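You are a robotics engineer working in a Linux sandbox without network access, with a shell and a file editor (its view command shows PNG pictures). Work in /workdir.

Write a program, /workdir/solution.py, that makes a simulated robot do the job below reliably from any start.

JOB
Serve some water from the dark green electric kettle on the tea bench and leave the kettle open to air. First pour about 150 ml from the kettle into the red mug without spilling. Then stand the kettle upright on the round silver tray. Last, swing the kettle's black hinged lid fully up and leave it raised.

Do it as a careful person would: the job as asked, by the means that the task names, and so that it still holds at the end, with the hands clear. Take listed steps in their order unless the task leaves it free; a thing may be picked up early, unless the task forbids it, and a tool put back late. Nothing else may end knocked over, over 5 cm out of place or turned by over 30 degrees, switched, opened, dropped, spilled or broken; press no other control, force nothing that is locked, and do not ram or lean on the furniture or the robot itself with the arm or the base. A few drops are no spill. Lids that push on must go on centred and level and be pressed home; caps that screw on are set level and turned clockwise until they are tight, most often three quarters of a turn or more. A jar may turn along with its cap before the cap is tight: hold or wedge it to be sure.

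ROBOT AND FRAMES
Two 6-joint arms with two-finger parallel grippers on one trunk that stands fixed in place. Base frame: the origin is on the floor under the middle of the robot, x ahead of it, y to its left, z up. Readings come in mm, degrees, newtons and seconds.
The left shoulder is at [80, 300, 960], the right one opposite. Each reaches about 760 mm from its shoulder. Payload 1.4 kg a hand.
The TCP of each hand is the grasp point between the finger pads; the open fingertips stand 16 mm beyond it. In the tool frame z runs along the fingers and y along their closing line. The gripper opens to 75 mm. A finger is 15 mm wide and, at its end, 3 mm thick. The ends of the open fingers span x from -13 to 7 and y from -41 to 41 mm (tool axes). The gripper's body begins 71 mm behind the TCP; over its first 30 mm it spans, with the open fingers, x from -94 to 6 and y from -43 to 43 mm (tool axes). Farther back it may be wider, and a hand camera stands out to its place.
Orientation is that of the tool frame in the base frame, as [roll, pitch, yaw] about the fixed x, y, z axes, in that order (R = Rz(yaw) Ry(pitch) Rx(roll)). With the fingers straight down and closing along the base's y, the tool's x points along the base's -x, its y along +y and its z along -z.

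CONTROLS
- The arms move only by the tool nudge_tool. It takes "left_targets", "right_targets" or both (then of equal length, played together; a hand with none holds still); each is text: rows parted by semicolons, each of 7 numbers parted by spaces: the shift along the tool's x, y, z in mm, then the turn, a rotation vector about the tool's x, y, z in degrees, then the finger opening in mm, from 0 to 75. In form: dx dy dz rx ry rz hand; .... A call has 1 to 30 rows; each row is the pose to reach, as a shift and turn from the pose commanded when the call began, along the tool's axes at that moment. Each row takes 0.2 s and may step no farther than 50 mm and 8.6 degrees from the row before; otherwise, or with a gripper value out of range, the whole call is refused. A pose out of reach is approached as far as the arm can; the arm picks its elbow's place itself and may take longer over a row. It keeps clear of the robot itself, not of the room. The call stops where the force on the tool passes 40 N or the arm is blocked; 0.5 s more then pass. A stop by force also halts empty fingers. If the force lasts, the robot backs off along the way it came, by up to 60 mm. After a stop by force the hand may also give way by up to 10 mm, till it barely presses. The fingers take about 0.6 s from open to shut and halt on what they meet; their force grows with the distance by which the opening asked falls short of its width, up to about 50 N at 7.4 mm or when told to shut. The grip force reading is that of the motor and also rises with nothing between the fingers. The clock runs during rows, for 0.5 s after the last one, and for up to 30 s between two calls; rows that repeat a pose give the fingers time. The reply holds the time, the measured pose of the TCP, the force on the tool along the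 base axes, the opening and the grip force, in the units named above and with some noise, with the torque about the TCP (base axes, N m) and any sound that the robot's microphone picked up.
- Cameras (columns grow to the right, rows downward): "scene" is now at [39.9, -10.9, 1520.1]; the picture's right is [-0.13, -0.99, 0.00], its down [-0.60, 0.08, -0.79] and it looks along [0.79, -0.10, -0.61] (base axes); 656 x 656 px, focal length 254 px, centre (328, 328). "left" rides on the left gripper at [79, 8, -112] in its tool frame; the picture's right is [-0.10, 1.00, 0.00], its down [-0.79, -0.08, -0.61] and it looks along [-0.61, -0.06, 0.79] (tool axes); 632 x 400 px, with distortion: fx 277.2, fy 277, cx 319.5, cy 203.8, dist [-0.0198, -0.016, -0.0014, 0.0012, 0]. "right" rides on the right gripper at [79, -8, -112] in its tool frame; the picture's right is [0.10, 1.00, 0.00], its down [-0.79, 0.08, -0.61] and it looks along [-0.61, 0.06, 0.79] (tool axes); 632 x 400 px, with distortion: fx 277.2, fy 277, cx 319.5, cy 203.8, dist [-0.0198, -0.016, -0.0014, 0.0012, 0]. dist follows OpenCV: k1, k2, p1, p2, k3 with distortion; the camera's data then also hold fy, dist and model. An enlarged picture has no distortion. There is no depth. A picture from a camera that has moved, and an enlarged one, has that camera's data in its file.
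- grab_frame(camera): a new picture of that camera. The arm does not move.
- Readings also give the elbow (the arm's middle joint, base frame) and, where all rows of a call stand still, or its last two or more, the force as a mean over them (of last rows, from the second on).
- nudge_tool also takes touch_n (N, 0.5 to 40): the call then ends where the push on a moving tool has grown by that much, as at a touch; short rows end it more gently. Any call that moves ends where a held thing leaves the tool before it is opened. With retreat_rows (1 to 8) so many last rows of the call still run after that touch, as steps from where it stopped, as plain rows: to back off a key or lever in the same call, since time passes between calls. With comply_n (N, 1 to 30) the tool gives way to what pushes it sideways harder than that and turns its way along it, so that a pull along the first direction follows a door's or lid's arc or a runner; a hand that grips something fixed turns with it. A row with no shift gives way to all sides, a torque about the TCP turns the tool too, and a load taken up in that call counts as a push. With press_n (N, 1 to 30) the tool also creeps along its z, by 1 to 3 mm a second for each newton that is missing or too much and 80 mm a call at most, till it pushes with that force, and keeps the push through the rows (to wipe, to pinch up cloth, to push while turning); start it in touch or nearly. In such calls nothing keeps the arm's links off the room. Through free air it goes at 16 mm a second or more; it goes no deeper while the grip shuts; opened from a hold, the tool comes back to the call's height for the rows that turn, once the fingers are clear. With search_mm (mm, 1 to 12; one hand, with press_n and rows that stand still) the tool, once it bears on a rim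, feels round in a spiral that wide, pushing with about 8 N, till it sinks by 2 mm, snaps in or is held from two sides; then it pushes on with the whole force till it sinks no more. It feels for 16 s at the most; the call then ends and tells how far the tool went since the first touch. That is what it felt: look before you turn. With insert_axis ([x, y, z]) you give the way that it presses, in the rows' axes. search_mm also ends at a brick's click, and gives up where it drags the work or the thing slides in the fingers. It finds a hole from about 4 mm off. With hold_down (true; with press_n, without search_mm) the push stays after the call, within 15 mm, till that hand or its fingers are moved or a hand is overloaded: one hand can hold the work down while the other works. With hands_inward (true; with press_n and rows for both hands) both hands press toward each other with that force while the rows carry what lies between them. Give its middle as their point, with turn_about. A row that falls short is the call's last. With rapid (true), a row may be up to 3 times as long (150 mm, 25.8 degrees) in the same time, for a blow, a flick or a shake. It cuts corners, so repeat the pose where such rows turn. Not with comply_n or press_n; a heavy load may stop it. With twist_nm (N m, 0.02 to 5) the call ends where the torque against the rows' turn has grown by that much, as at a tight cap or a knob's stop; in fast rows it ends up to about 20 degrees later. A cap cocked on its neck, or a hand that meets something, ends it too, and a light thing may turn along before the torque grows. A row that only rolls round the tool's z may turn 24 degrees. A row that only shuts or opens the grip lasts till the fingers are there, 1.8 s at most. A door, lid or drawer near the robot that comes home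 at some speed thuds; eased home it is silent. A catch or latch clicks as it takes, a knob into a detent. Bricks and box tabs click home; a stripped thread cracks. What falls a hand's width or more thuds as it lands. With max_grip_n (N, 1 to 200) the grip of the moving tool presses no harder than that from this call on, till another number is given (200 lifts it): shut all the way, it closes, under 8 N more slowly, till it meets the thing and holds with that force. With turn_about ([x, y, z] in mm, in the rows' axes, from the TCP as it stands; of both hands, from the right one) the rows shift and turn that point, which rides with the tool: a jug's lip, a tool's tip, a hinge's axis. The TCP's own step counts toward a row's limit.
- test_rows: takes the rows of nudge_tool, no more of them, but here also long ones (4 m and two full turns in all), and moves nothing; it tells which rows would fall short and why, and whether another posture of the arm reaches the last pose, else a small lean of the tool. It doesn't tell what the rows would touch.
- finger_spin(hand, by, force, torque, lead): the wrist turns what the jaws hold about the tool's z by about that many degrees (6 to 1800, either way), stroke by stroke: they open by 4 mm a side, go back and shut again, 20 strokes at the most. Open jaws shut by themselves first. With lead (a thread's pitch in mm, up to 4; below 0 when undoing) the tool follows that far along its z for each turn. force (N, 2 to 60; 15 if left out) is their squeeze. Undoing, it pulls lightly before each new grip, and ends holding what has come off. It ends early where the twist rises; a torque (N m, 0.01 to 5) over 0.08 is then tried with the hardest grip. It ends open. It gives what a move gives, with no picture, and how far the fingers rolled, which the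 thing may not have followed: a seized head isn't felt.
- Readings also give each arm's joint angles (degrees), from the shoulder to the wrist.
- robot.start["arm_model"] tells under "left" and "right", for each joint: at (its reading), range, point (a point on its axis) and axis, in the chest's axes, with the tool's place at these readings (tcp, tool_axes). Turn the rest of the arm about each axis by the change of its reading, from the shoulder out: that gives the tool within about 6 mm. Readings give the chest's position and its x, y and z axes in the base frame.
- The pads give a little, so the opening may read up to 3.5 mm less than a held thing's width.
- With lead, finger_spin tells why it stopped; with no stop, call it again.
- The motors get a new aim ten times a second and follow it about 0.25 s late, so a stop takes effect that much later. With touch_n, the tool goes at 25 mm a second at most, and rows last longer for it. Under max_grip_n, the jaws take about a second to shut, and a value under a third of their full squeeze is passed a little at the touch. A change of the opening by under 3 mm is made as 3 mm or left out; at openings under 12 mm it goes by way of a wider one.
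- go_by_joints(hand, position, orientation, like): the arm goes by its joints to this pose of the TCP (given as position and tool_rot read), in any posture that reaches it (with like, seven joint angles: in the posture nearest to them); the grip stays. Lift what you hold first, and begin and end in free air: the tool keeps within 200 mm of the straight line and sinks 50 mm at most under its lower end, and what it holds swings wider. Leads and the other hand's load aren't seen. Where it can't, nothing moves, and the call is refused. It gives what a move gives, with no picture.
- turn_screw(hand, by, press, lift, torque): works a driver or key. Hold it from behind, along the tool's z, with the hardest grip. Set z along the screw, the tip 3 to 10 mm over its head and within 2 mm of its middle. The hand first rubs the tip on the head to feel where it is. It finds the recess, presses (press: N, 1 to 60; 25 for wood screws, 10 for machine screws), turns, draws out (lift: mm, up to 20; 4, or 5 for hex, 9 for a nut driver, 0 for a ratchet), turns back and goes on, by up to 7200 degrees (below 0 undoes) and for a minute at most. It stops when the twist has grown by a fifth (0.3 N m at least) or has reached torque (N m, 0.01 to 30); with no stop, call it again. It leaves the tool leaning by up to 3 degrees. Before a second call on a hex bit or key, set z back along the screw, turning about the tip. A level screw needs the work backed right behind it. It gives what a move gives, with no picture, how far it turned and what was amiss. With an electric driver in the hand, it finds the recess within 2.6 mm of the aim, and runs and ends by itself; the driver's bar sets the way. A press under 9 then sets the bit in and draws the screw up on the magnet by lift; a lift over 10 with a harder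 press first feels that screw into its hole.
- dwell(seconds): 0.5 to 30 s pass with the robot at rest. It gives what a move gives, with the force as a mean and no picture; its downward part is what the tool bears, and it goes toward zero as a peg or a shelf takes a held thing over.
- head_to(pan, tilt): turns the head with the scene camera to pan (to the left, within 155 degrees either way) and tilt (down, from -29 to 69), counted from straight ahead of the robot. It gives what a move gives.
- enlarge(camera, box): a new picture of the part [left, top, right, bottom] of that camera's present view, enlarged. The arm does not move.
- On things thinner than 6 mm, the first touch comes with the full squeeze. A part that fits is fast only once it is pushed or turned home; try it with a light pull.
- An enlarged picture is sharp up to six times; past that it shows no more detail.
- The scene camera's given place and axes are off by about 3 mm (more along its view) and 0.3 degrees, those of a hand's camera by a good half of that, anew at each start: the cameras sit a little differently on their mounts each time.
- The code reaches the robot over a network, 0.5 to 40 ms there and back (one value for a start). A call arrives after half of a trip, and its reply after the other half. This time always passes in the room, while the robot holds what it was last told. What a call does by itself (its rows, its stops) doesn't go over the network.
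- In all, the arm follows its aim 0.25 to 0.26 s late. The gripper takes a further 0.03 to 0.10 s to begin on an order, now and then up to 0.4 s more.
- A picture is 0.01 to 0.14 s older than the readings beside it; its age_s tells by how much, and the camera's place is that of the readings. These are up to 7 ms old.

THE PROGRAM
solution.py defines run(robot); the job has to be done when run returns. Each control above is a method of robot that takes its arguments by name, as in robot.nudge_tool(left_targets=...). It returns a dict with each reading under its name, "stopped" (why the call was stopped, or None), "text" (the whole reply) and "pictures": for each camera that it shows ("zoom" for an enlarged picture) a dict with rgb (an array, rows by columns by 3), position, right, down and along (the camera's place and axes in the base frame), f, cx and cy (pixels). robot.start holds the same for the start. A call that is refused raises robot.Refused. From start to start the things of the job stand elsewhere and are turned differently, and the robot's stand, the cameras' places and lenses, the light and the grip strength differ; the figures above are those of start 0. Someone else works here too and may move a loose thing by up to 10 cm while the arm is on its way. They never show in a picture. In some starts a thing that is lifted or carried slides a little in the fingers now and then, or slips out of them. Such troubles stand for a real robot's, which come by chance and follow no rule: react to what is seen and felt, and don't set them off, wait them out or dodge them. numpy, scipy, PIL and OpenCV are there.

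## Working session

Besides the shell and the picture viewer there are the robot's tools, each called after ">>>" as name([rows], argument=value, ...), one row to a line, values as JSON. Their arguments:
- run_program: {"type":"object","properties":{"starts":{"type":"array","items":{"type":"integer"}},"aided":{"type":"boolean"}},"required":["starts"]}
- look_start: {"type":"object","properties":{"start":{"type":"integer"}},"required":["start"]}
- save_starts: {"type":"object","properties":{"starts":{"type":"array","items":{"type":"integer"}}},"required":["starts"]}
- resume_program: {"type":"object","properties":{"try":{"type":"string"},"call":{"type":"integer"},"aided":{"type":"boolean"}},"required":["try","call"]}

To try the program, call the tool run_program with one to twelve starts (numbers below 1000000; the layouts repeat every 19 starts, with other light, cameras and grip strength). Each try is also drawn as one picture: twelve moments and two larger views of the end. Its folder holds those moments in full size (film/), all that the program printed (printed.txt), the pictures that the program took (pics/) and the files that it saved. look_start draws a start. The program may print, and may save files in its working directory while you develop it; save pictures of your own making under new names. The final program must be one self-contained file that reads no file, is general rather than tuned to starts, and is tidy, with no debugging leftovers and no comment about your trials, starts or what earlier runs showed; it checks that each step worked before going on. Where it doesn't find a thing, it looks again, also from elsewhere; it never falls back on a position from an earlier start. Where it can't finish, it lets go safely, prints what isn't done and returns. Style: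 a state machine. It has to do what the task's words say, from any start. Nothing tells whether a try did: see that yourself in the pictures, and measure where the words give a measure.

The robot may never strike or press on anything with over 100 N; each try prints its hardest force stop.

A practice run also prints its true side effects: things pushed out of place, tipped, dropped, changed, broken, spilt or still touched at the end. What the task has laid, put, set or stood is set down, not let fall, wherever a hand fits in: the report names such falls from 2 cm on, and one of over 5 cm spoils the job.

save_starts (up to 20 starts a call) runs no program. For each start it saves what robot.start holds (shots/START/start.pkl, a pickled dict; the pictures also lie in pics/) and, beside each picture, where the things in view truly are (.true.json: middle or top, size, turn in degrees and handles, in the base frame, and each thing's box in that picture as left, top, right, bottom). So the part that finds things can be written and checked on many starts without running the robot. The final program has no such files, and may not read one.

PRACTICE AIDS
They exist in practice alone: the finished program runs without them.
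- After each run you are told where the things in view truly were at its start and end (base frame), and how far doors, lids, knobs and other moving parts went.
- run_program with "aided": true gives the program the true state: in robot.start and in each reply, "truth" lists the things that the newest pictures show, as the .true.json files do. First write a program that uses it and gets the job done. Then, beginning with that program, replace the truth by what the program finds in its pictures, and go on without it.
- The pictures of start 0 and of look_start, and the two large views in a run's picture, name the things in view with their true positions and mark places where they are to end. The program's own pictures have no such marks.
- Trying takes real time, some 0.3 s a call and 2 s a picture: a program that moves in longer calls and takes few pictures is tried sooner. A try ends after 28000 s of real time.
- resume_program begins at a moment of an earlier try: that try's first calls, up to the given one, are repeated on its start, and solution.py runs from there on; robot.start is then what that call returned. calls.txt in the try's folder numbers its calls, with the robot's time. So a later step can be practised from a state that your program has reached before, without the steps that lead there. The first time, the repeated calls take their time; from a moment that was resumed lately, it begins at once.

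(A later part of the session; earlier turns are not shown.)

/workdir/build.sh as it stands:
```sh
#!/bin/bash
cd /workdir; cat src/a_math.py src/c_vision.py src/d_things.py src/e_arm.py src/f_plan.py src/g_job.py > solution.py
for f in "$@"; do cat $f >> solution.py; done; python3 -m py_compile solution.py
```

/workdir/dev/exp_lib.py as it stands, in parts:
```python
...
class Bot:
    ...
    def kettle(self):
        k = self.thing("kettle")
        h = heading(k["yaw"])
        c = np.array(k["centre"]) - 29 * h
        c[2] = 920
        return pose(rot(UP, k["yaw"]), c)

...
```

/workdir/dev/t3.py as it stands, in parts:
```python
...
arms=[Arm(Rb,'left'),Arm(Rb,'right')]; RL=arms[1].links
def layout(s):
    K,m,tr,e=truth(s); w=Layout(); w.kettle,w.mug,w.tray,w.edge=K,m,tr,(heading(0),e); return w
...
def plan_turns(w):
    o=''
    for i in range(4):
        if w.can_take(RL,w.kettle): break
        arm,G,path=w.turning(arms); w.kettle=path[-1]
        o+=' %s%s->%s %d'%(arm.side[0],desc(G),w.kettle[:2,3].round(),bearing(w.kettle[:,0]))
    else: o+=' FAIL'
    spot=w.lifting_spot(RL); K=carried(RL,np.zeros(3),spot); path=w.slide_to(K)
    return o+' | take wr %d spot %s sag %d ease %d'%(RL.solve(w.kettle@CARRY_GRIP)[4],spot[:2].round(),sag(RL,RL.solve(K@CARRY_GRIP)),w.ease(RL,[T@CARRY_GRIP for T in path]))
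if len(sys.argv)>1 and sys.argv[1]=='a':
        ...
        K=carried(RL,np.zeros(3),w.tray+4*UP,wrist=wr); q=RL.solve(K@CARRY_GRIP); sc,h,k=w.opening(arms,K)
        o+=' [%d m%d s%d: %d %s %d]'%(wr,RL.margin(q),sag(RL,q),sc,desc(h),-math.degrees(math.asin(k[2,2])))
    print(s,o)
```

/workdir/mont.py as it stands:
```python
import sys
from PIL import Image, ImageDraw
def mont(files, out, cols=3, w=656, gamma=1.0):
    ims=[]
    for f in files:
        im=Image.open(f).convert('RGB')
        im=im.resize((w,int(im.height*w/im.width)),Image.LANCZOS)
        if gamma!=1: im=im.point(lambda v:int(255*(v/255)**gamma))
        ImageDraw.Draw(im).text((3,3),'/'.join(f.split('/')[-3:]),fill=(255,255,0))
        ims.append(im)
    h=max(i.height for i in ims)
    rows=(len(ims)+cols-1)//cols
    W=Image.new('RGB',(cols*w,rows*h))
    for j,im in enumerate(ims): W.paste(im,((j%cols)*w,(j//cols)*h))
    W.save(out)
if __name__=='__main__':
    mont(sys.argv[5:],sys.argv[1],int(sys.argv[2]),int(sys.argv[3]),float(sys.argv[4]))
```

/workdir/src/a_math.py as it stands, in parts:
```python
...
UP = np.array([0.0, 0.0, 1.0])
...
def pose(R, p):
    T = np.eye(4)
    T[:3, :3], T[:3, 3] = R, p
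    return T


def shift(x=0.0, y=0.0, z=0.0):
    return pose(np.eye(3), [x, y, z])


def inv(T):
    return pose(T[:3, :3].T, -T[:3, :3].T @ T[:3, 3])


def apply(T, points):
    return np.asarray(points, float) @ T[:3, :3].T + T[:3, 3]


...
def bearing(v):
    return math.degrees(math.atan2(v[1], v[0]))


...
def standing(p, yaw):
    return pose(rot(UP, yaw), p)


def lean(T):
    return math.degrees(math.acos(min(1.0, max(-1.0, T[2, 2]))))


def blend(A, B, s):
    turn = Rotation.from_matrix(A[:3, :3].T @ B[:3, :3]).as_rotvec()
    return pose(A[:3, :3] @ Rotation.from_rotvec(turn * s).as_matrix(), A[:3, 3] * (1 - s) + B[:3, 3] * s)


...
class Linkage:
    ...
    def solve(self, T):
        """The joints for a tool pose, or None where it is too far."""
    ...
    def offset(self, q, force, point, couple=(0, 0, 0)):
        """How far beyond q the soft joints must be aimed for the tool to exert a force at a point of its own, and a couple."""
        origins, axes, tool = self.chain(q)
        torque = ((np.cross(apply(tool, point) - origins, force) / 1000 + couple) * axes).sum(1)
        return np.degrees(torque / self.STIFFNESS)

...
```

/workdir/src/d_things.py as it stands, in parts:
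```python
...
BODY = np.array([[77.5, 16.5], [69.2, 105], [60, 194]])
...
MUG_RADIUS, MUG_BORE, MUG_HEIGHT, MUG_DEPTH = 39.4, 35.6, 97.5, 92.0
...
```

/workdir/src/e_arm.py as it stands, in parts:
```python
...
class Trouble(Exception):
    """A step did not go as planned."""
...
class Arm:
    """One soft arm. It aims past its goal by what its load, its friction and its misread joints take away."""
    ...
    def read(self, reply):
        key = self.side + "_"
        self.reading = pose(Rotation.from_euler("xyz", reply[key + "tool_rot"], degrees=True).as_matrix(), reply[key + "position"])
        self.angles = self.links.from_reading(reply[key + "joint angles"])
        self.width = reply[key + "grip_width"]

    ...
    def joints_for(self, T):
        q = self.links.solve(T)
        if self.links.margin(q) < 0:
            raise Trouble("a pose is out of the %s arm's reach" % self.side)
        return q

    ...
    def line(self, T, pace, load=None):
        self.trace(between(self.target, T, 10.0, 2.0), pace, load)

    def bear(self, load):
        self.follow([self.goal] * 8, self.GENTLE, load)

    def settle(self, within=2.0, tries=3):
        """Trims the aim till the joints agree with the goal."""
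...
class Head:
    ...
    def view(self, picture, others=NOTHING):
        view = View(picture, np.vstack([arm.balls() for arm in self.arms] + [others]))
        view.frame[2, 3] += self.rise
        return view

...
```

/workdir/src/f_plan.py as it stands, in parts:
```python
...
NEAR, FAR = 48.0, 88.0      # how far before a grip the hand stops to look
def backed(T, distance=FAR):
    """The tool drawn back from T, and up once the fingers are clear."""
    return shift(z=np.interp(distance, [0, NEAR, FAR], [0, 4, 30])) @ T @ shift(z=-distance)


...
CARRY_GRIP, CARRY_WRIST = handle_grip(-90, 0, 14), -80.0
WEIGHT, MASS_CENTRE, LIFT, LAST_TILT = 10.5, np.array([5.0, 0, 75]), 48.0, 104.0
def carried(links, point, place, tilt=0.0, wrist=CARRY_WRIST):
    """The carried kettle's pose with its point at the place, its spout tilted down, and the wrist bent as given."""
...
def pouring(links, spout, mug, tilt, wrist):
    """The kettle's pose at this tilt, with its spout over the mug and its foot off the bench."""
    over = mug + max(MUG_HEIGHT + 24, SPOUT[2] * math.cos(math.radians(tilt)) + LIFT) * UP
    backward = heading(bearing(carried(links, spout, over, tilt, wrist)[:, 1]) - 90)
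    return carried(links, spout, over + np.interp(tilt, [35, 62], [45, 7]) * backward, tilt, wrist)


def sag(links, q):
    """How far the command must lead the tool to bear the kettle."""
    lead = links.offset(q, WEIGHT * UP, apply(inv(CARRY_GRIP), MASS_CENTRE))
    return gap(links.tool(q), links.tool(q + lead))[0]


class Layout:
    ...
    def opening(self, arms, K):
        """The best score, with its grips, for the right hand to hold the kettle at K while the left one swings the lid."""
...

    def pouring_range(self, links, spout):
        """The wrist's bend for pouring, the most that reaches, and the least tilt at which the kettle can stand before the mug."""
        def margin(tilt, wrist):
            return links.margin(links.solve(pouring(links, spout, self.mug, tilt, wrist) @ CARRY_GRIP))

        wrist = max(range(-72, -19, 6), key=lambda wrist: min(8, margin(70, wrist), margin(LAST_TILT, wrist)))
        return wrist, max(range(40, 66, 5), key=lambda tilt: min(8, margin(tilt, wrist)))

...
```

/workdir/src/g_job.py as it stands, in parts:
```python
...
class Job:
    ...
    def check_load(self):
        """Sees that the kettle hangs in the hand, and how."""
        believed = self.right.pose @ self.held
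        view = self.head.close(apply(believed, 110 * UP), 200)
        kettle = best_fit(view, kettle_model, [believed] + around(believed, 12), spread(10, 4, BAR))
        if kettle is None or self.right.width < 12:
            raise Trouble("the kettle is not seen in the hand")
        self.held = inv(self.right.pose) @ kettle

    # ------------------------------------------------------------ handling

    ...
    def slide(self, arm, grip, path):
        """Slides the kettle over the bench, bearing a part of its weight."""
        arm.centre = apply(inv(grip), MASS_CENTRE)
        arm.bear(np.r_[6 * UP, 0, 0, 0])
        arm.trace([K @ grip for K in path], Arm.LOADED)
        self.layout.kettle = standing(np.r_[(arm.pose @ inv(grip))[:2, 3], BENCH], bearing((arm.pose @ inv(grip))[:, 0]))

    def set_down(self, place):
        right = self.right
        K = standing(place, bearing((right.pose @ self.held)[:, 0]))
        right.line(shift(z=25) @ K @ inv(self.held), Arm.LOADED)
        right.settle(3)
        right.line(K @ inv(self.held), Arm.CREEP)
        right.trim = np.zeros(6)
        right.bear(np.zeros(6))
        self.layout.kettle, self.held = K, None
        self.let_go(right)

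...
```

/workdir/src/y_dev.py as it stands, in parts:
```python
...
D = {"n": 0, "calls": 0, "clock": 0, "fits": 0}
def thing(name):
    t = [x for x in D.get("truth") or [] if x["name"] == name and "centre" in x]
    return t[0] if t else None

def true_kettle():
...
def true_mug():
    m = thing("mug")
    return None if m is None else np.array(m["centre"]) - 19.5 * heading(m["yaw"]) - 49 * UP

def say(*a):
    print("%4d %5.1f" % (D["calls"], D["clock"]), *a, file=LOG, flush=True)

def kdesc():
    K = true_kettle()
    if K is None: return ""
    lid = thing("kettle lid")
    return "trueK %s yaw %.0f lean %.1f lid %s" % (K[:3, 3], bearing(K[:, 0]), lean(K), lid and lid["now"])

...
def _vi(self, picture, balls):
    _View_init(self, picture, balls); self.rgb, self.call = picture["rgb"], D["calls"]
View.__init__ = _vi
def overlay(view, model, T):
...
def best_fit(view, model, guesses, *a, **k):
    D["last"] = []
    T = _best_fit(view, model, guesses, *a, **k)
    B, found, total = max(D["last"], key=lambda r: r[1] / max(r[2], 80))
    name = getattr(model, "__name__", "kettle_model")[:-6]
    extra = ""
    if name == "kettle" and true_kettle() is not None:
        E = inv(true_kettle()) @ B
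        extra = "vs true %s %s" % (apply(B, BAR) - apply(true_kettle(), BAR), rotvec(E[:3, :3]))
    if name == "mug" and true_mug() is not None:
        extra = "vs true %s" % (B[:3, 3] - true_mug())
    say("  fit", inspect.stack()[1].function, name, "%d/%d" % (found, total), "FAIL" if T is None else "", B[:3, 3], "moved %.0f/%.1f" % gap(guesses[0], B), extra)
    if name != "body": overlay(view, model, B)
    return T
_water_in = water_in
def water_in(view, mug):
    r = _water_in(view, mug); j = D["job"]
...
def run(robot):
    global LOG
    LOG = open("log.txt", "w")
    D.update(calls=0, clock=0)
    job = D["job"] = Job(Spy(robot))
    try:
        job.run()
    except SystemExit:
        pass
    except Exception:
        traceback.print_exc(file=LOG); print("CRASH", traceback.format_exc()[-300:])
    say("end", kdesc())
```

```bash
cd /workdir; ls runs/027_start1 | head -8; cut -c1-230 runs/027_start1/log.txt | grep -v "    mv" | cut -c1-170; grep "    mv" runs/027_start1/log.txt | cut -c1-200 | sed -n 9,22p
```

```text
calls.txt
film
film.png
fit_005.jpg
fit_006.jpg
fit_007.jpg
fit_013.jpg
fit_016.jpg
   0   0.0 == prepare trueK [550.1 177.8 920. ] yaw -90 lean 0.0 lid -0.0
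   2   7.5 == survey trueK [550.3 177.8 920. ] yaw -90 lean 0.0 lid -0.0
   5   8.6   fit kettle_near body 135/194  [549.7 181.4 922.4] moved 13/0.2 
   5   8.6   fit kettle_near kettle 416/523  [550.6 182.  921. ] moved 2/0.5 vs true [2.  3.6 0.4] [-0.3  0.3  0.4]
   6   8.6   fit find_mug mug 139/205  [ 534.4 -321.3  924.1] moved 23/0.3 vs true [-1.3  5.6  4.1]
   7   8.6   fit find_tray tray 231/235  [549.5 -57.6 922.6] moved 3/0.2 
   7   8.6 == take trueK [550.3 177.8 920. ] yaw -90 lean 0.0 lid -0.0
  13  18.3   fit grasp kettle 132/225  [545.7 180.1 922.5] moved 6/4.7 vs true [-1.5  4.4  4.5] [-3.6 -1.  -2.4]
  13  18.3   correct right bias [ 0.7  0.2 -3.6  5.  -2.   0.6]
  16  21.2   fit grasp kettle 107/182  [556.3 179.3 913.7] moved 9/3.5 vs true [-1.3 -0.8 -8.9] [ 0.6  1.1 -2.9]
  16  21.2   correct right bias [ 1.3  1.2 -3.   3.5 -5.4  1.7]
  19  25.5   fingers 0.0 right pos [ 565.9   57.  1044.6] err [ 0.7 -1.5 -1.4] dq [-0.   0.2 -0.3  0.5 -0.3 -1.1] lag 6 w 21.4 load [0. 0. 0.] trueK [549.5 178.6 920.1] y
  24  34.4   fit check_load kettle 271/325  [471.9 138.3 952.8] moved 32/14.6 vs true [ 4.4  3.6 -2. ] [-1.3 -0.4  0.6]
  24  34.4 == carry trueK [471.3 133.2 955.5] yaw -123 lean 2.0 lid -0.0
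  26  34.4   fit find_mug mug 147/205  [ 534.5 -321.4  924. ] moved 23/0.4 vs true [-1.3  5.5  4. ]
  28  44.7 == aim trueK [ 317.9 -397.2 1093.2] yaw -165 lean 38.2 lid -0.0
  32  52.6   fit mug_in mug 120/205  [ 544.7 -296.9  924.4] moved 23/0.7 vs true [ 9.  30.   4.4]
  32  52.6   fit aim kettle 88/140  [ 327.4 -353.8 1090.6] moved 37/12.7 vs true [19.2 34.8 -2.3] [-5.3 -2.3 -0.3]
  32  52.6   correct left bias [ 2.4 -0.7  0.2  0.7 -2.  -0.3]
  32  52.6 == pour trueK [ 317.7 -397.6 1093.3] yaw -165 lean 38.2 lid -0.0
  36  56.2   fit mug_in mug 175/205  [ 534.8 -324.8  912.8] moved 14/0.3 vs true [-0.9  2.2 -7.2]
  36  56.2   fit pour kettle 118/147  [ 323.1 -406.7 1009.3] moved 17/8.7 vs true [  3.4 -13.1 -23.5] [-1.1  0.5  0.9]
  36  56.2   WATER tilt 40.0 [ 0.  19.5] lean 38.8 spout [-41.2  -7.1 214.5] err [ 0.1 -0.1  0.9]
  38  57.3   fit mug_in mug 176/205  [ 534.8 -325.4  911.9] moved 1/0.1 vs true [-0.9  1.5 -8.1]
  38  57.3   fit pour kettle 112/148  [ 324.2 -405.4 1009.6] moved 2/0.2 vs true [  3.6 -14.2 -23.7] [-1.1  0.3  1. ]
  38  57.3   WATER tilt 40.0 [ 0.  19.5] lean 38.3 spout [-40.   -4.8 216.4] err [-3.2 -1.7  2.2]
  40  60.2   fit mug_in mug 178/205  [ 534.9 -325.3  912. ] moved 0/0.0 vs true [-0.8  1.7 -8. ]
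  40  60.2   fit pour kettle 132/165  [ 326.7 -405.  1007.5] moved 3/0.5 vs true [  3.8 -15.2 -23.3] [-0.9 -0.   1.2]
  40  60.2   WATER tilt 48.0 [ 0.  19.5] lean 46.8 spout [-23.2   5.2 185.9] err [-3.1 -1.5 -3.7]
  42  63.2   fit mug_in mug 178/205  [ 534.8 -325.4  911.4] moved 1/0.2 vs true [-0.9  1.5 -8.6]
  42  63.2   fit pour kettle 161/210  [ 331.4 -406.1 1021.2] moved 2/0.9 vs true [  4.4 -15.1 -21.7] [-0.6 -0.7  1.3]
  42  63.2   WATER tilt 56.0 [ 0.  19.5] lean 53.8 spout [ -9.8  10.7 173.1] err [-4.2 -1.8 -3.5]
  44  65.3   fit mug_in mug 172/205  [ 534.8 -325.2  911.5] moved 0/0.1 vs true [-1.   1.8 -8.5]
  44  65.3   fit pour kettle 183/232  [ 333.7 -408.3 1023.4] moved 2/0.4 vs true [  4.7 -16.5 -22.5] [-0.4 -0.7  1.5]
  44  65.3   WATER tilt 60.0 [ 0.  19.5] lean 58.0 spout [ -5.   10.9 161.1] err [-4.1 -1.7 -3.4]
  47  70.0   fit mug_in mug 174/205  [ 534.9 -325.2  911.6] moved 0/0.2 vs true [-0.8  1.7 -8.4]
  47  70.0   fit pour kettle 196/244  [ 337.9 -408.6 1027.4] moved 2/0.5 vs true [  5.  -17.7 -23.2] [-0.3 -0.4  1.9]
  47  70.0   WATER tilt 62.0 [ 0.  19.5] lean 60.0 spout [ -1.2  10.8 158.9] err [-3.3 -1.2 -0. ]
  50  74.8   fit mug_in mug 158/205  [ 535.  -325.1  911.4] moved 0/0.1 vs true [-0.8  1.9 -8.6]
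  50  74.8   fit pour kettle 189/246  [ 336.9 -409.7 1024.9] moved 1/0.1 vs true [  5.2 -18.9 -24. ] [-0.1 -0.5  2. ]
  50  74.8   WATER tilt 64.0 [ 0.  19.5] lean 61.1 spout [ -1.2  11.7 152.7] err [-3.8 -1.3  0.1]
  53  79.5   fit mug_in mug 150/205  [ 535.1 -325.3  911.1] moved 0/0.0 vs true [-0.7  1.7 -8.9]
  53  79.5   fit pour kettle 193/243  [ 335.1 -405.  1027.2] moved 7/1.7 vs true [  4.2 -17.9 -21.6] [-1.   0.4  3.3]
  53  79.5   WATER tilt 66.0 [ 0.  19.5] lean 63.4 spout [ -2.5  10.4 145.7] err [-3.9 -1.3  0.8]
  56  84.4   fit mug_in mug 147/205  [ 535.1 -324.8  912.5] moved 1/0.3 vs true [-0.6  2.1 -7.5]
  56  84.4   fit pour kettle 199/245  [ 334.7 -407.9 1026.1] moved 1/0.1 vs true [  4.1 -17.5 -21.3] [-0.9  0.2  2.9]
  56  84.4   WATER tilt 68.0 [ 0.  19.5] lean 65.2 spout [ -3.    9.4 137.5] err [-4.7 -0.9  3.4]
  59  89.2   fit mug_in mug 144/205  [ 534.6 -324.5  911.9] moved 1/0.1 vs true [-1.1  2.4 -8.1]
  59  89.2   fit pour kettle 197/242  [ 333.1 -408.8 1025.7] moved 2/0.2 vs true [  3.5 -16.6 -21.8] [-0.9  0.1  2.5]
  59  89.2   WATER tilt 70.0 [ 0.  19.5] lean 67.4 spout [ -4.1   9.1 129.4] err [-5.1 -1.4 -1.9]
  62  94.1   fit mug_in mug 148/205  [ 534.8 -324.7  911.5] moved 1/0.2 vs true [-0.9  2.2 -8.5]
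  62  94.1   fit pour kettle 195/238  [ 335.1 -410.1 1038. ] moved 1/0.3 vs true [  3.8 -17.9 -21.6] [-0.7  0.1  3. ]
  62  94.1   WATER tilt 72.0 [ 0.  19.5] lean 69.3 spout [ -2.5   7.3 134.6] err [-4.1 -1.3 -2. ]
  65  98.9   fit mug_in mug 146/205  [ 534.9 -324.5  911.7] moved 0/0.1 vs true [-0.8  2.4 -8.3]
  65  98.9   fit pour kettle 193/235  [ 335.5 -412.  1044.1] moved 2/0.4 vs true [  3.8 -18.6 -22.3] [-0.8  0.3  3.1]
  65  98.9   WATER tilt 74.0 [ 0.  19.5] lean 71.3 spout [ -3.3   7.1 134.5] err [-4.6 -2.3 -2.6]
  68 103.6   fit mug_in mug 148/205  [ 534.9 -324.8  911.1] moved 1/0.1 vs true [-0.8  2.2 -8.9]
  68 103.6   fit pour kettle 197/234  [ 336.9 -411.6 1053.3] moved 0/0.2 vs true [  4.2 -18.9 -22. ] [-0.6  0.1  3.1]
  68 103.6   WATER tilt 76.0 [ 0.  19.5] lean 73.0 spout [ -2.    8.8 137. ] err [-4.7 -1.8 -1.4]
  71 108.3   fit mug_in mug 150/205  [ 535.3 -325.2  911. ] moved 1/0.0 vs true [-0.4  1.7 -9. ]
  71 108.3   fit pour kettle 192/233  [ 336.4 -411.8 1060. ] moved 1/0.5 vs true [  4.9 -18.1 -21.1] [-0.9 -0.4  3.2]
  71 108.3   WATER tilt 78.0 [ 0.  19.5] lean 74.9 spout [ -2.9   7.6 135.2] err [-5.3 -2.3 -1.8]
  74 113.1   fit mug_in mug 147/205  [ 535.5 -325.5  910.3] moved 1/0.1 vs true [-0.2  1.4 -9.7]
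  74 113.1   fit pour kettle 199/230  [ 339.9 -411.  1068.2] moved 1/0.5 vs true [  5.3 -16.2 -20.7] [-0.7 -0.9  2.4]
  74 113.1   WATER tilt 80.0 [ 0.  19.5] lean 76.7 spout [ -0.1   8.4 135.4] err [-3.4 -2.2 -2.2]
  77 117.8   fit mug_in mug 149/205  [ 535.6 -325.4  910.1] moved 0/0.1 vs true [-0.1  1.5 -9.9]
  77 117.8   fit pour kettle 197/230  [ 340.6 -412.1 1075.3] moved 1/0.5 vs true [  5.3 -17.2 -20.8] [-0.7 -0.8  2.8]
  77 117.8   WATER tilt 82.0 [ 0.  19.5] lean 78.7 spout [ -1.1   8.1 135.8] err [-3.9 -1.9 -1.3]
  80 122.5   fit mug_in mug 145/205  [ 535.6 -325.1  910.8] moved 1/0.1 vs true [-0.2  1.8 -9.2]
  80 122.5   fit pour kettle 194/229  [ 342.7 -412.  1079.4] moved 2/0.2 vs true [  5.4 -17.3 -21.1] [-0.5 -0.6  2.7]
  80 122.5   WATER tilt 84.0 [ 0.  19.5] lean 80.5 spout [ -1.1   8.1 133.7] err [-4.2 -2.4 -2.5]
  83 127.3   fit mug_in mug 147/205  [ 535.7 -325.1  910.6] moved 0/0.1 vs true [-0.1  1.8 -9.4]
  83 127.3   fit pour kettle 191/228  [ 343.2 -412.4 1088.1] moved 2/0.6 vs true [  5.4 -18.7 -21.5] [-0.7 -0.6  3. ]
  83 127.3   WATER tilt 86.0 [ 0.  19.5] lean 82.6 spout [ -2.    7.7 135.9] err [-4.9 -2.3 -1.5]
  86 132.0   fit mug_in mug 145/205  [ 535.6 -325.3  910.4] moved 0/0.1 vs true [-0.1  1.6 -9.6]
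  86 132.0   fit pour kettle 184/226  [ 345.7 -411.4 1096.3] moved 1/0.2 vs true [  5.8 -17.9 -20.9] [-0.2 -0.6  2.8]
  86 132.0   WATER tilt 88.0 [12.9 12.9] lean 84.5 spout [ -1.9   9.1 136.3] err [-4.9 -2.2 -0.9]
  89 136.7   fit mug_in mug 149/205  [ 535.6 -325.1  910.7] moved 0/0.1 vs true [-0.2  1.9 -9.3]
  89 136.7   fit pour kettle 186/227  [ 348.9 -411.7 1102. ] moved 2/0.3 vs true [  5.5 -18.8 -21.2] [-0.4 -0.6  2.9]
  89 136.7   WATER tilt 90.0 [49.1 49.1] lean 86.6 spout [ -0.8   8.4 135.2] err [-4.4 -2.  -0.5]
  92 141.5   fit mug_in mug 144/205  [ 535.5 -325.1  910.9] moved 0/0.1 vs true [-0.2  1.8 -9.1]
  92 141.5   fit pour kettle 190/232  [ 350.6 -411.  1110.7] moved 0/0.2 vs true [  6.2 -18.3 -20.5] [ 0.1 -0.6  2.9]
  92 141.5   WATER tilt 92.0 [79. 79.] lean 88.5 spout [ -2.2   8.  136.4] err [-4.7 -2.   0.4]
  95 146.2   fit mug_in mug 132/205  [ 535.3 -327.1  909.3] moved 3/0.8 vs true [ -0.4  -0.2 -10.7]
  95 146.2   fit pour kettle 177/228  [ 355.1 -406.7 1111.9] moved 4/4.4 vs true [  6.2 -19.4 -21.2] [ 0.1 -0.4  3.1]
  95 146.2   WATER tilt 94.0 [106.6 106.6] lean 90.1 spout [  1.5  24.8 132.2] err [-4.1 -1.2 -0.5]
  98 151.2   fit mug_in mug 137/205  [ 535.2 -326.7  910. ] moved 1/0.1 vs true [ -0.5   0.2 -10. ]
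  98 151.2   fit pour kettle 170/217  [ 355.4 -412.3 1115.6] moved 3/0.5 vs true [  5.8 -19.9 -21.4] [ 0.  -0.1  3.4]
  98 151.2   WATER tilt 94.0 [118.8 118.8] lean 91.2 spout [ -2.   15.1 133. ] err [-5.   1.2 -0.5]
 101 155.3   fit mug_in mug 139/205  [ 535.3 -326.6  910.2] moved 0/0.1 vs true [-0.4  0.3 -9.8]
 101 155.3   fit pour kettle 153/203  [ 359.1 -414.5 1118.8] moved 0/0.3 vs true [  5.6 -19.6 -21.3] [ 0.1 -0.3  3.2]
 101 155.3   WATER tilt 95.1 [142. 142.] lean 92.2 spout [ -0.6   8.8 132.3] err [-4.5  1.6 -1.6]
 104 159.3   fit mug_in mug 141/205  [ 535.2 -326.3  910.6] moved 0/0.1 vs true [-0.5  0.6 -9.4]
 104 159.3   fit pour kettle 155/200  [ 360.1 -414.8 1121.7] moved 1/4.1 vs true [  1.5 -12.  -23.4] [-0.  -0.5 -1.1]
 104 159.3   WATER tilt 95.4 [149.1 149.1] lean 92.0 spout [  1.    8.7 136.2] err [-4.   1.9 -0.3]
 106 171.3 == place trueK [ 332.6 -402.2 1039.5] yaw -163 lean 38.0 lid -0.0
 108 171.3   fit find_tray tray 233/235  [548.8 -57.3 923.1] moved 3/0.1 
 111 178.5   fit check_load kettle 305/334  [ 553.7  -62.4 1020.9] moved 24/8.0 vs true [ 6.   3.6 -3.7] [-0.5  0.3 -0.1]
 111 178.5 == recover trueK [ 547.4  -67.  1023.9] yaw -144 lean 10.8 lid -0.0
 111 178.5 end trueK [ 547.4  -67.  1023.9] yaw -144 lean 10.8 lid -0.0
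  15  21.2     mv right pos [ 517.3   58.5 1051.3] err [0.2 0.2 1.3] dq [ 0.1  0.2 -0.3 -0.2 -0.6  0.1] lag 7 w 54.1 load [0. 0. 0.] trueK [550.1 177.8 920. ] yaw -90 lean 0.0 lid -0.0
  17  23.2     mv right pos [ 564.7   58.7 1048.6] err [-0.4  0.1  2.6] dq [ 0.1 -0.2  0.1 -0.4 -0.1 -0.1] lag 7 w 54.1 load [0. 0. 0.] trueK [550.1 177.8 920. ] yaw -90 lean 0.0 lid -0.0
  18  23.9     mv right pos [ 564.9   58.9 1044.9] err [-0.2  0.3 -1.1] dq [ 0.1  0.1  0.1 -0.2 -0.1 -0.1] lag 5 w 54.1 load [0. 0. 0.] trueK [550.1 177.8 920. ] yaw -90 lean 0.0 lid -0.0
  20  27.8     mv right pos [ 566.4   56.3 1047.3] err [ 1.3 -2.3  1.3] dq [-0.1  0.  -0.3  0.3 -0.3 -0.8] lag 68 w 21.4 load [0. 0. 6.] trueK [549.8 178.5 920. ] yaw -89 lean 0.1 lid -0.0
  21  31.3     mv right pos [ 427.4   36.2 1055. ] err [10.7  6.2  9. ] dq [-0.9  0.7 -1.8 -1.9  1.2  3.5] lag 35 w 22.8 load [0. 0. 6.] trueK [489.  148.7 926.4] yaw -122 lean 5.4 lid -0.0
  22  33.6     mv right pos [ 420.9   31.  1083. ] err [  4.1   1.  -11. ] dq [-0.3  2.  -0.2 -1.7 -1.2  1.2] lag 87 w 22.8 load [ 0.   0.  10.5] trueK [475.3 136.  947.7] yaw -124 lean 2.1 lid -0.0
  23  34.4     mv right pos [ 418.4   29.1 1091.8] err [ 1.6 -0.9 -2.2] dq [-0.1  1.   0.1 -3.4 -1.1 -1.6] lag 87 w 22.8 load [ 0.   0.  10.5] trueK [471.3 133.2 955.5] yaw -123 lean 2.0 lid -0.0
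  28  44.7     mv right pos [ 320.6 -401.8 1266.6] err [0.  2.4 3.4] dq [ 0.5 -0.1 -0.8  0.5  0.1  1. ] lag 47 w 22.8 load [ 0.   0.  10.5] trueK [ 317.9 -397.2 1093.2] yaw -165 lean 38.2 lid -0.0
  29  51.1     mv left pos [ 504.2 -111.8 1392.7] err [-0.6  4.1  4.6] dq [ 0.2 -0.1 -0.9  0.8  0.2 -0.3] lag 6 w 0.0 load [0. 0. 0.] 
  30  51.8     mv left pos [ 503.4 -114.2 1390.4] err [-1.4  1.7  2.3] dq [ 0.  -0.6  0.7 -0.3  0.1 -0.1] lag 7 w 0.0 load [0. 0. 0.] 
  31  52.6     mv left pos [ 504.  -116.  1388.5] err [-0.8 -0.1  0.4] dq [-0.1 -0.2  0.3 -0.1  0.1 -0.1] lag 7 w 0.0 load [0. 0. 0.] 
  33  54.8     mv right pos [ 322.2 -400.3 1210.5] err [0.  0.1 5.3] dq [-0.1 -0.2 -1.3  1.5  0.7  1. ] lag 44 w 22.8 load [ 0.   0.  10.5] trueK [ 319.9 -396.4 1037.8] yaw -164 lean 38.3 lid -0.0
  34  55.5     mv right pos [ 321.5 -400.2 1208.8] err [-0.7  0.2  3.6] dq [-0.  -0.3 -0.9  1.3  0.4  1.1] lag 42 w 22.8 load [ 0.   0.  10.5] trueK [ 319.  -396.9 1036.4] yaw -164 lean 38.5 lid -0.0
  35  56.2     mv right pos [ 322.3 -400.5 1206.1] err [ 0.1 -0.1  0.9] dq [-0.  -0.3  0.6 -1.8  0.2 -0.9] lag 42 w 22.8 load [ 0.   0.  10.5] trueK [ 319.5 -398.1 1032.7] yaw -164 lean 38.8 lid -0.0
```

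```bash
cd /workdir; P=runs/027_start1; python3 mont.py /tmp/m.png 3 600 1 $P/fit_013.jpg $P/fit_016.jpg $P/fit_032.jpg $P/fit_047.jpg $P/fit_089.jpg $P/fit_104.jpg
```

```text
(no output)
```

View /tmp/m.png

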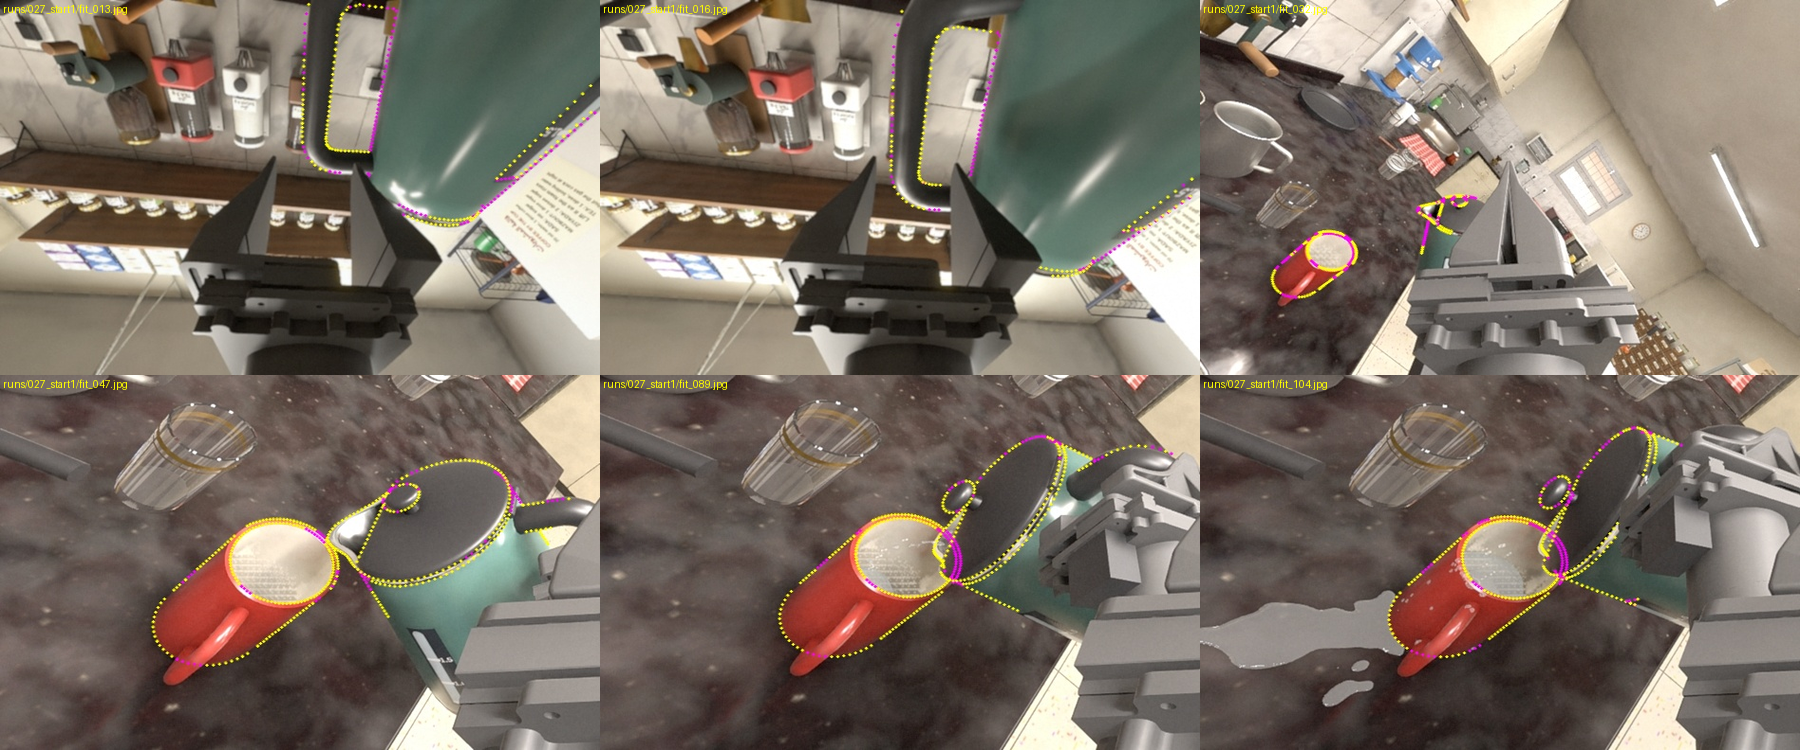

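```bash
cd /workdir; P=runs/027_start1; python3 - <<'E'
import cv2,numpy as np
P='/workdir/runs/027_start1/'
a=cv2.imread(P+'fit_016.jpg'); print(a.shape)
a=cv2.resize(a[:320,260:640],None,fx=2.4,fy=2.4,interpolation=cv2.INTER_CUBIC)
ims=[cv2.resize(cv2.imread(P+'pics/%03d_zoom.png'%n)[100:340,60:440],None,fx=1.6,fy=1.6,interpolation=cv2.INTER_CUBIC) for n in (92,95)]
b=np.vstack(ims); h=min(a.shape[0],b.shape[0])
cv2.imwrite('/tmp/m.png',np.hstack([a[:h],b[:h]]))
E
```

```text
(396, 632, 3)[ WARN:0@0.031] global loadsave.cpp:275 findDecoder imread_('/workdir/runs/027_start1/pics/092_zoom.png'): can't open/read file: check file path/integrity
Traceback (most recent call last):
  File "<stdin>", line 5, in <module>
TypeError: 'NoneType' object is not subscriptable
```

View /tmp/m.png

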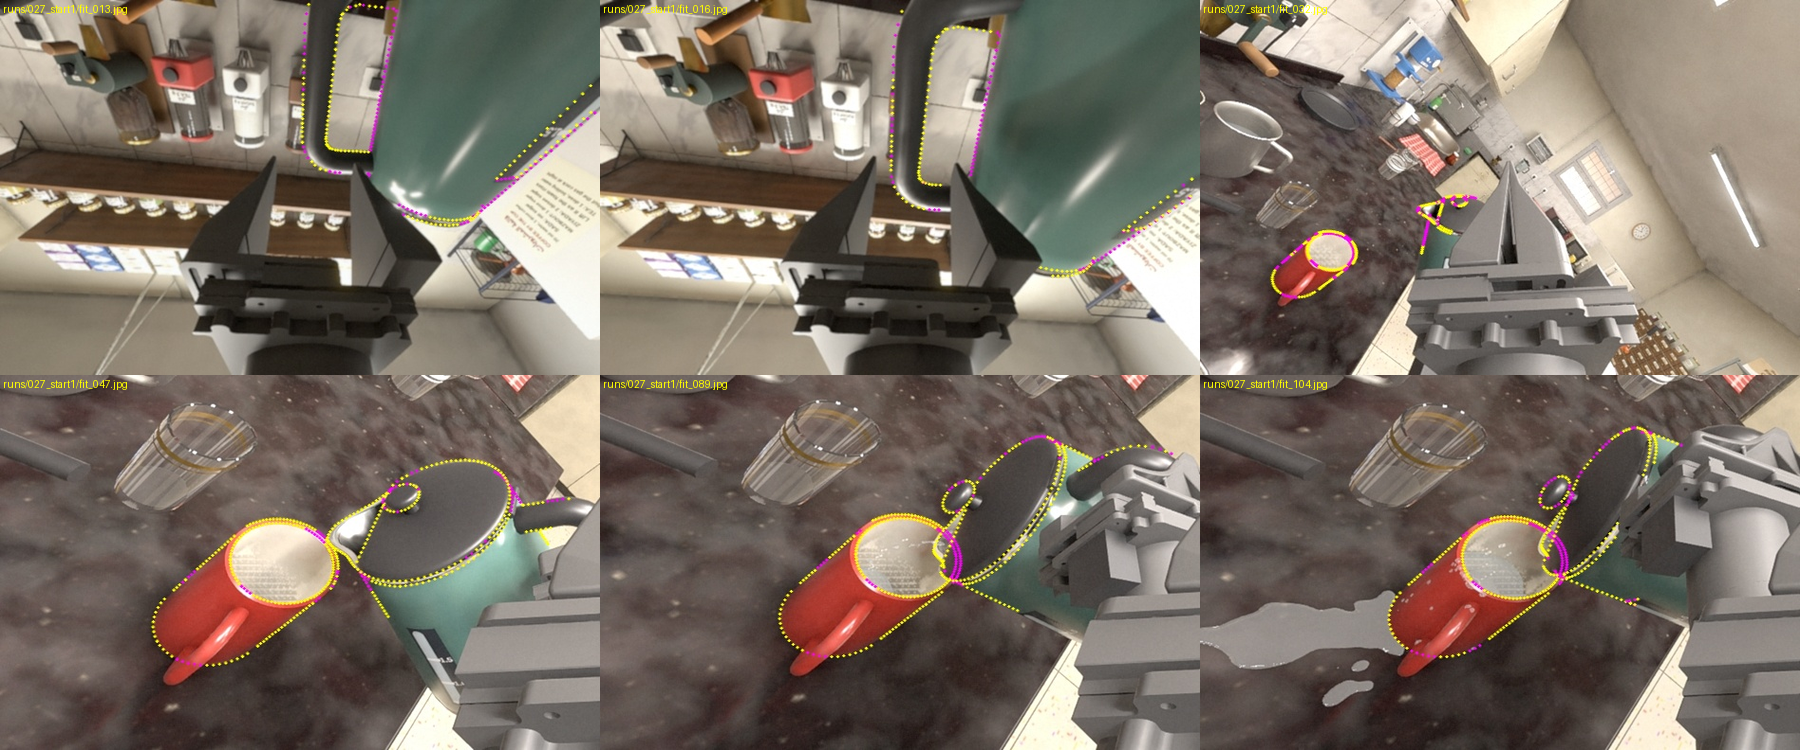

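```bash
cd /workdir; ls runs/027_start1/pics | grep png | tr '\n' ' '; sed -n 88,100p runs/027_start1/calls.txt;  python3 - <<'E'
import cv2,numpy as np,glob
P='/workdir/runs/027_start1/'
a=cv2.imread(P+'fit_016.jpg'); print(a.shape)
a=cv2.resize(a[:320,260:640],None,fx=2.4,fy=2.4,interpolation=cv2.INTER_CUBIC)
ims=[cv2.resize(cv2.imread(P+'fit_%03d.jpg'%n)[100:340,60:440],None,fx=1.6,fy=1.6,interpolation=cv2.INTER_CUBIC) for n in (92,95)]
b=np.vstack(ims); h=min(a.shape[0],b.shape[0])
cv2.imwrite('/tmp/m.png',np.hstack([a[:h],b[:h]]))
E
```

```text
000_left.png 000_right.png 000_scene.png 005_scene.png 006_zoom.png 007_zoom.png 008_zoom.png 015_zoom.png 019_zoom.png 029_zoom.png 030_scene.png 031_zoom.png 039_zoom.png 044_zoom.png 046_zoom.png 048_zoom.png 051_zoom.png 053_zoom.png 057_zoom.png 060_zoom.png 064_zoom.png 068_zoom.png 071_zoom.png 075_zoom.png 079_zoom.png 082_zoom.png 086_zoom.png 090_zoom.png 093_zoom.png 097_zoom.png 101_zoom.png 104_zoom.png 108_zoom.png 111_zoom.png 115_zoom.png 118_zoom.png 122_zoom.png 125_zoom.png 129_scene.png 130_zoom.png 133_zoom.png 88 136.7 s dwell
89 136.7 s enlarge
90 138.5 s nudge_tool
91 141.5 s dwell
92 141.5 s enlarge
93 143.2 s nudge_tool
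94 146.2 s dwell
95 146.2 s enlarge
96 148.1 s nudge_tool
97 151.2 s dwell
98 151.2 s enlarge
99 152.3 s nudge_tool
100 155.3 s dwell
(396, 632, 3)
```

View /tmp/m.png

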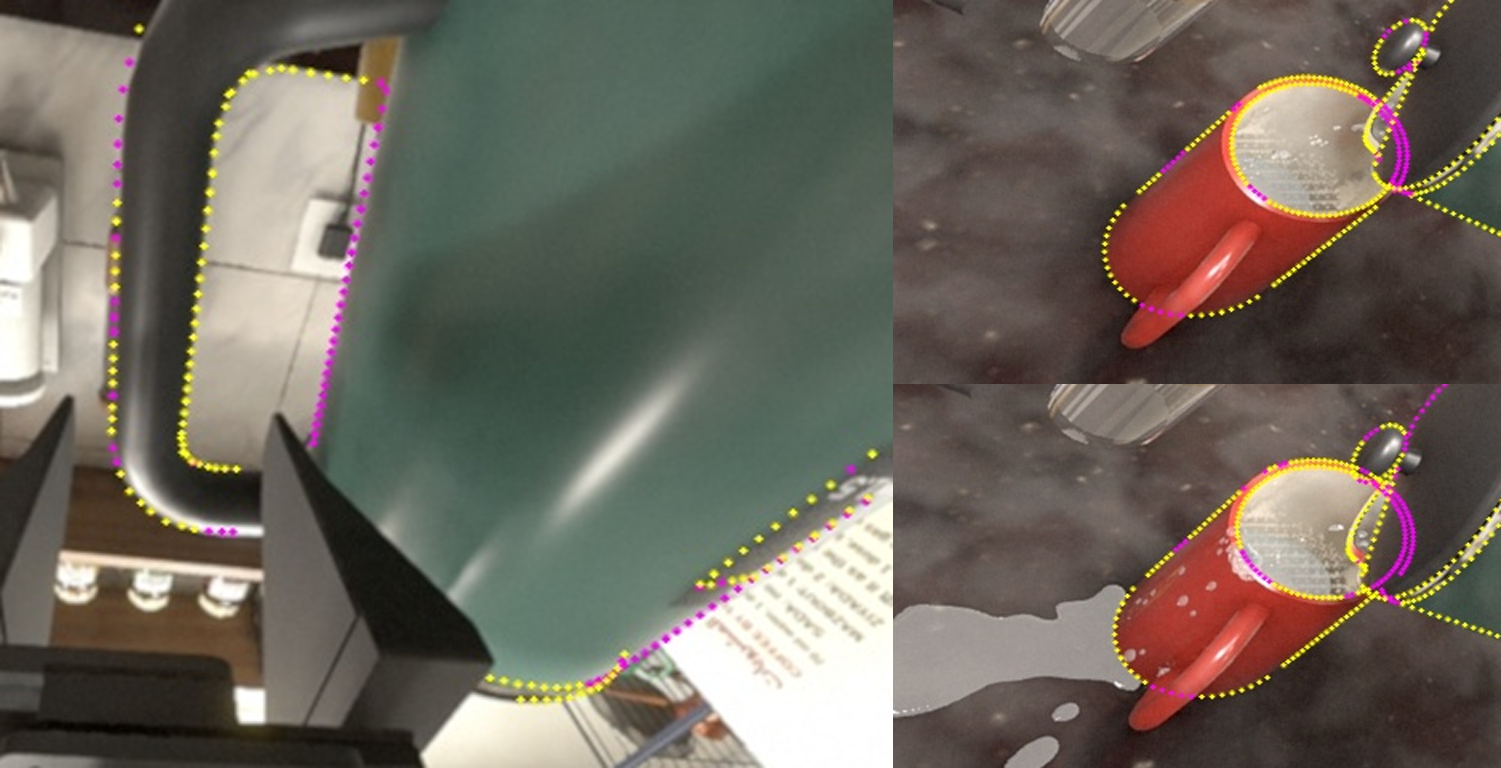

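```bash
cd /workdir; cat > dev/t8.py <<'E'
__name__='x'
exec(open('/workdir/dev/t3.py').read())
print('yaw',list(range(-170,-69,10)))
for s in (0,1,2,3,6,7,8,9,12,13,14,18):
    w=layout(s); y0=bearing(carried(RL,np.zeros(3),w.tray)[:,0])
    print(s,w.tray[:2],round(y0),[int(w.opening(arms,standing(w.tray+4*UP,y))[0]) for y in range(-170,-69,10)])
E
python3 dev/t8.py
```

```text
yaw [-170, -160, -150, -140, -130, -120, -110, -100, -90, -80, -70]
0 [ 531. -153.] -138 [17, 17, 16, 15, 14, 11, -145, -145, -145, -99, -99]
1 [550. -60.] -130 [10, 16, 19, 16, 16, 14, 8, -46, -145, -99, -99]
2 [ 572. -102.] -135 [16, 17, 19, 16, 14, 13, 8, -145, -145, -99, -99]
3 [611.  -8.] -130 [12, 17, 19, 19, 16, 15, 8, -47, -99, -99, -99]
6 [500. -10.] -122 [10, 16, 19, 19, 16, 13, 7, -47, -52, -99, -99]
7 [650. -60.] -136 [-145, -145, 12, 14, 9, 4, -145, -99, -99, -99, -99]
8 [ 488. -102.] -129 [19, 19, 18, 16, 11, 4, -99, -99, -99, -99, -99]
9 [438. -21.] -118 [19, 19, 19, 19, 16, 14, 12, 11, 5, -49, -99]
12 [ 610. -148.] -142 [-145, -145, 8, 14, 5, -145, -145, -145, -145, -145, -99]
13 [ 426. -117.] -125 [19, 19, 16, 14, 12, 11, 9, 5, -145, -145, -145]
14 [422. -88.] -122 [19, 19, 17, 15, 14, 11, 5, -49, -99, -99, -99]
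18 [597. -14.] -130 [15, 17, 19, 19, 16, 14, 11, 5, -145, -145, -99]
```

```bash
cd /workdir; python3 - <<'E'
p='/workdir/src/f_plan.py'; s=open(p).read()
s=s.replace("max(MUG_HEIGHT + 24,","max(MUG_HEIGHT + 21,").replace("[35, 62], [45, 7]","[35, 62], [50, 18]")
s=s.replace('''def sag(links, q):
    """How far the command must lead the tool to bear the kettle."""
    lead = links.offset(q, WEIGHT * UP, apply(inv(CARRY_GRIP), MASS_CENTRE))
''','''def sag(links, q, held):
    """How far the command must lead the tool to bear the kettle, which has the pose held in the tool's frame."""
    lead = links.offset(q, WEIGHT * UP, apply(held, MASS_CENTRE))
''')
s=s.replace('''    def pouring_range(''','''    def landing(self, arms, place, hand, held):
        """The kettle's pose on the place: as upright as the wrist can hold it, and turned so that its lid can be opened."""
        links, now = arms[1].links, hand @ held
        options = []
        for yaw in range(-175, -89, 5):
            upright = standing(place, yaw)
            opening = max(-20, self.opening(arms, upright)[0])
            for share in (1.0, 0.7, 0.4, 0.0):
                K = blend(standing(place, yaw - bearing(now[:, 0])) @ pose(now[:3, :3], np.zeros(3)), upright, share)
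                K = shift(z=BODY[0, 0] * math.sin(math.radians(lean(K)))) @ K
                T = K @ inv(held)
                ease = self.ease(links, [T, shift(z=LIFT) @ T, backed(T, NEAR), backed(T)])
                if ease > 0:
                    options.append((opening - 2 * lean(K) + 3 * min(ease, 6) - max(0, sag(links, links.solve(T), held) - 85), K))
        if not options:
            raise Trouble("the right arm cannot stand the kettle there")
        return max(options, key=lambda option: option[0])[1]

    def pouring_range(''')
open(p,'w').write(s)
p='/workdir/src/g_job.py'; s=open(p).read()
s=s.replace('''        arm.bear(np.r_[6 * UP, 0, 0, 0])
''','''        share = min(0.75, 85 / max(sag(arm.links, arm.joints_for(K @ grip), inv(grip)) for K in path))
        arm.bear(np.r_[share * WEIGHT * UP, 0, 0, 0])
''')
s=s.replace('''        K = standing(place, bearing((right.pose @ self.held)[:, 0]))
        right.line(shift(z=25) @ K @ inv(self.held), Arm.LOADED)
        right.settle(3)
        right.line(K @ inv(self.held), Arm.CREEP)
''','''        K = self.layout.landing(self.arms, place, right.pose, self.held)
        right.line(shift(z=30) @ K @ inv(self.held), Arm.LOADED)
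        right.settle(4)
        self.check_load()
        K = self.layout.landing(self.arms, place, right.pose, self.held)
        right.line(K @ inv(self.held), Arm.CREEP)
''')
s=s.replace("        self.layout.kettle, self.held = K, None\n","        self.layout.kettle, self.held = standing(place, bearing(K[:, 0])), None\n")
s=s.replace('''        self.held = inv(self.right.pose) @ kettle
''','''        self.held = inv(self.right.pose) @ kettle
        self.right.centre = apply(self.held, MASS_CENTRE)
''')
open(p,'w').write(s)
p='/workdir/src/y_dev.py'; s=open(p).read()
s=s.replace('''    if name != "body": overlay(view, model, B)
''','''    if name != "body": overlay(view, model, B)
    D.setdefault("dump", []).append(dict(call=view.call, who=inspect.stack()[1].function, name=name, lid=getattr(model, "keywords", {}).get("lid", 0), guesses=guesses, a=a, T=B, found=found, total=total,
        K=true_kettle(), mug=true_mug(), tray=thing("serving tray") and thing("serving tray")["centre"], frame=view.frame.copy(), f=view.f, centre=view.centre, balls=view.balls, png=view.png))
''')
s=s.replace('''self.rgb, self.call = picture["rgb"], D["calls"]''','''self.rgb, self.call = picture["rgb"], D["calls"]; self.png = cv2.imencode(".png", np.asarray(picture["rgb"]))[1]''')
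s=s.replace('''    say("end", kdesc())''','''    say("end", kdesc())
    pickle.dump(D.get("dump"), open("dump.pkl", "wb"))''')
s=s.replace("D.update(calls=0, clock=0)","D.update(calls=0, clock=0, dump=[])")
open(p,'w').write(s)
E
sed -i 's/sag(RL,RL.solve(K@CARRY_GRIP))/sag(RL,RL.solve(K@CARRY_GRIP),inv(CARRY_GRIP))/; s/sag(RL,q),sc/sag(RL,q,inv(CARRY_GRIP)),sc/' dev/t3.py
./build.sh src/y_dev.py
```

```text
(no output)
```

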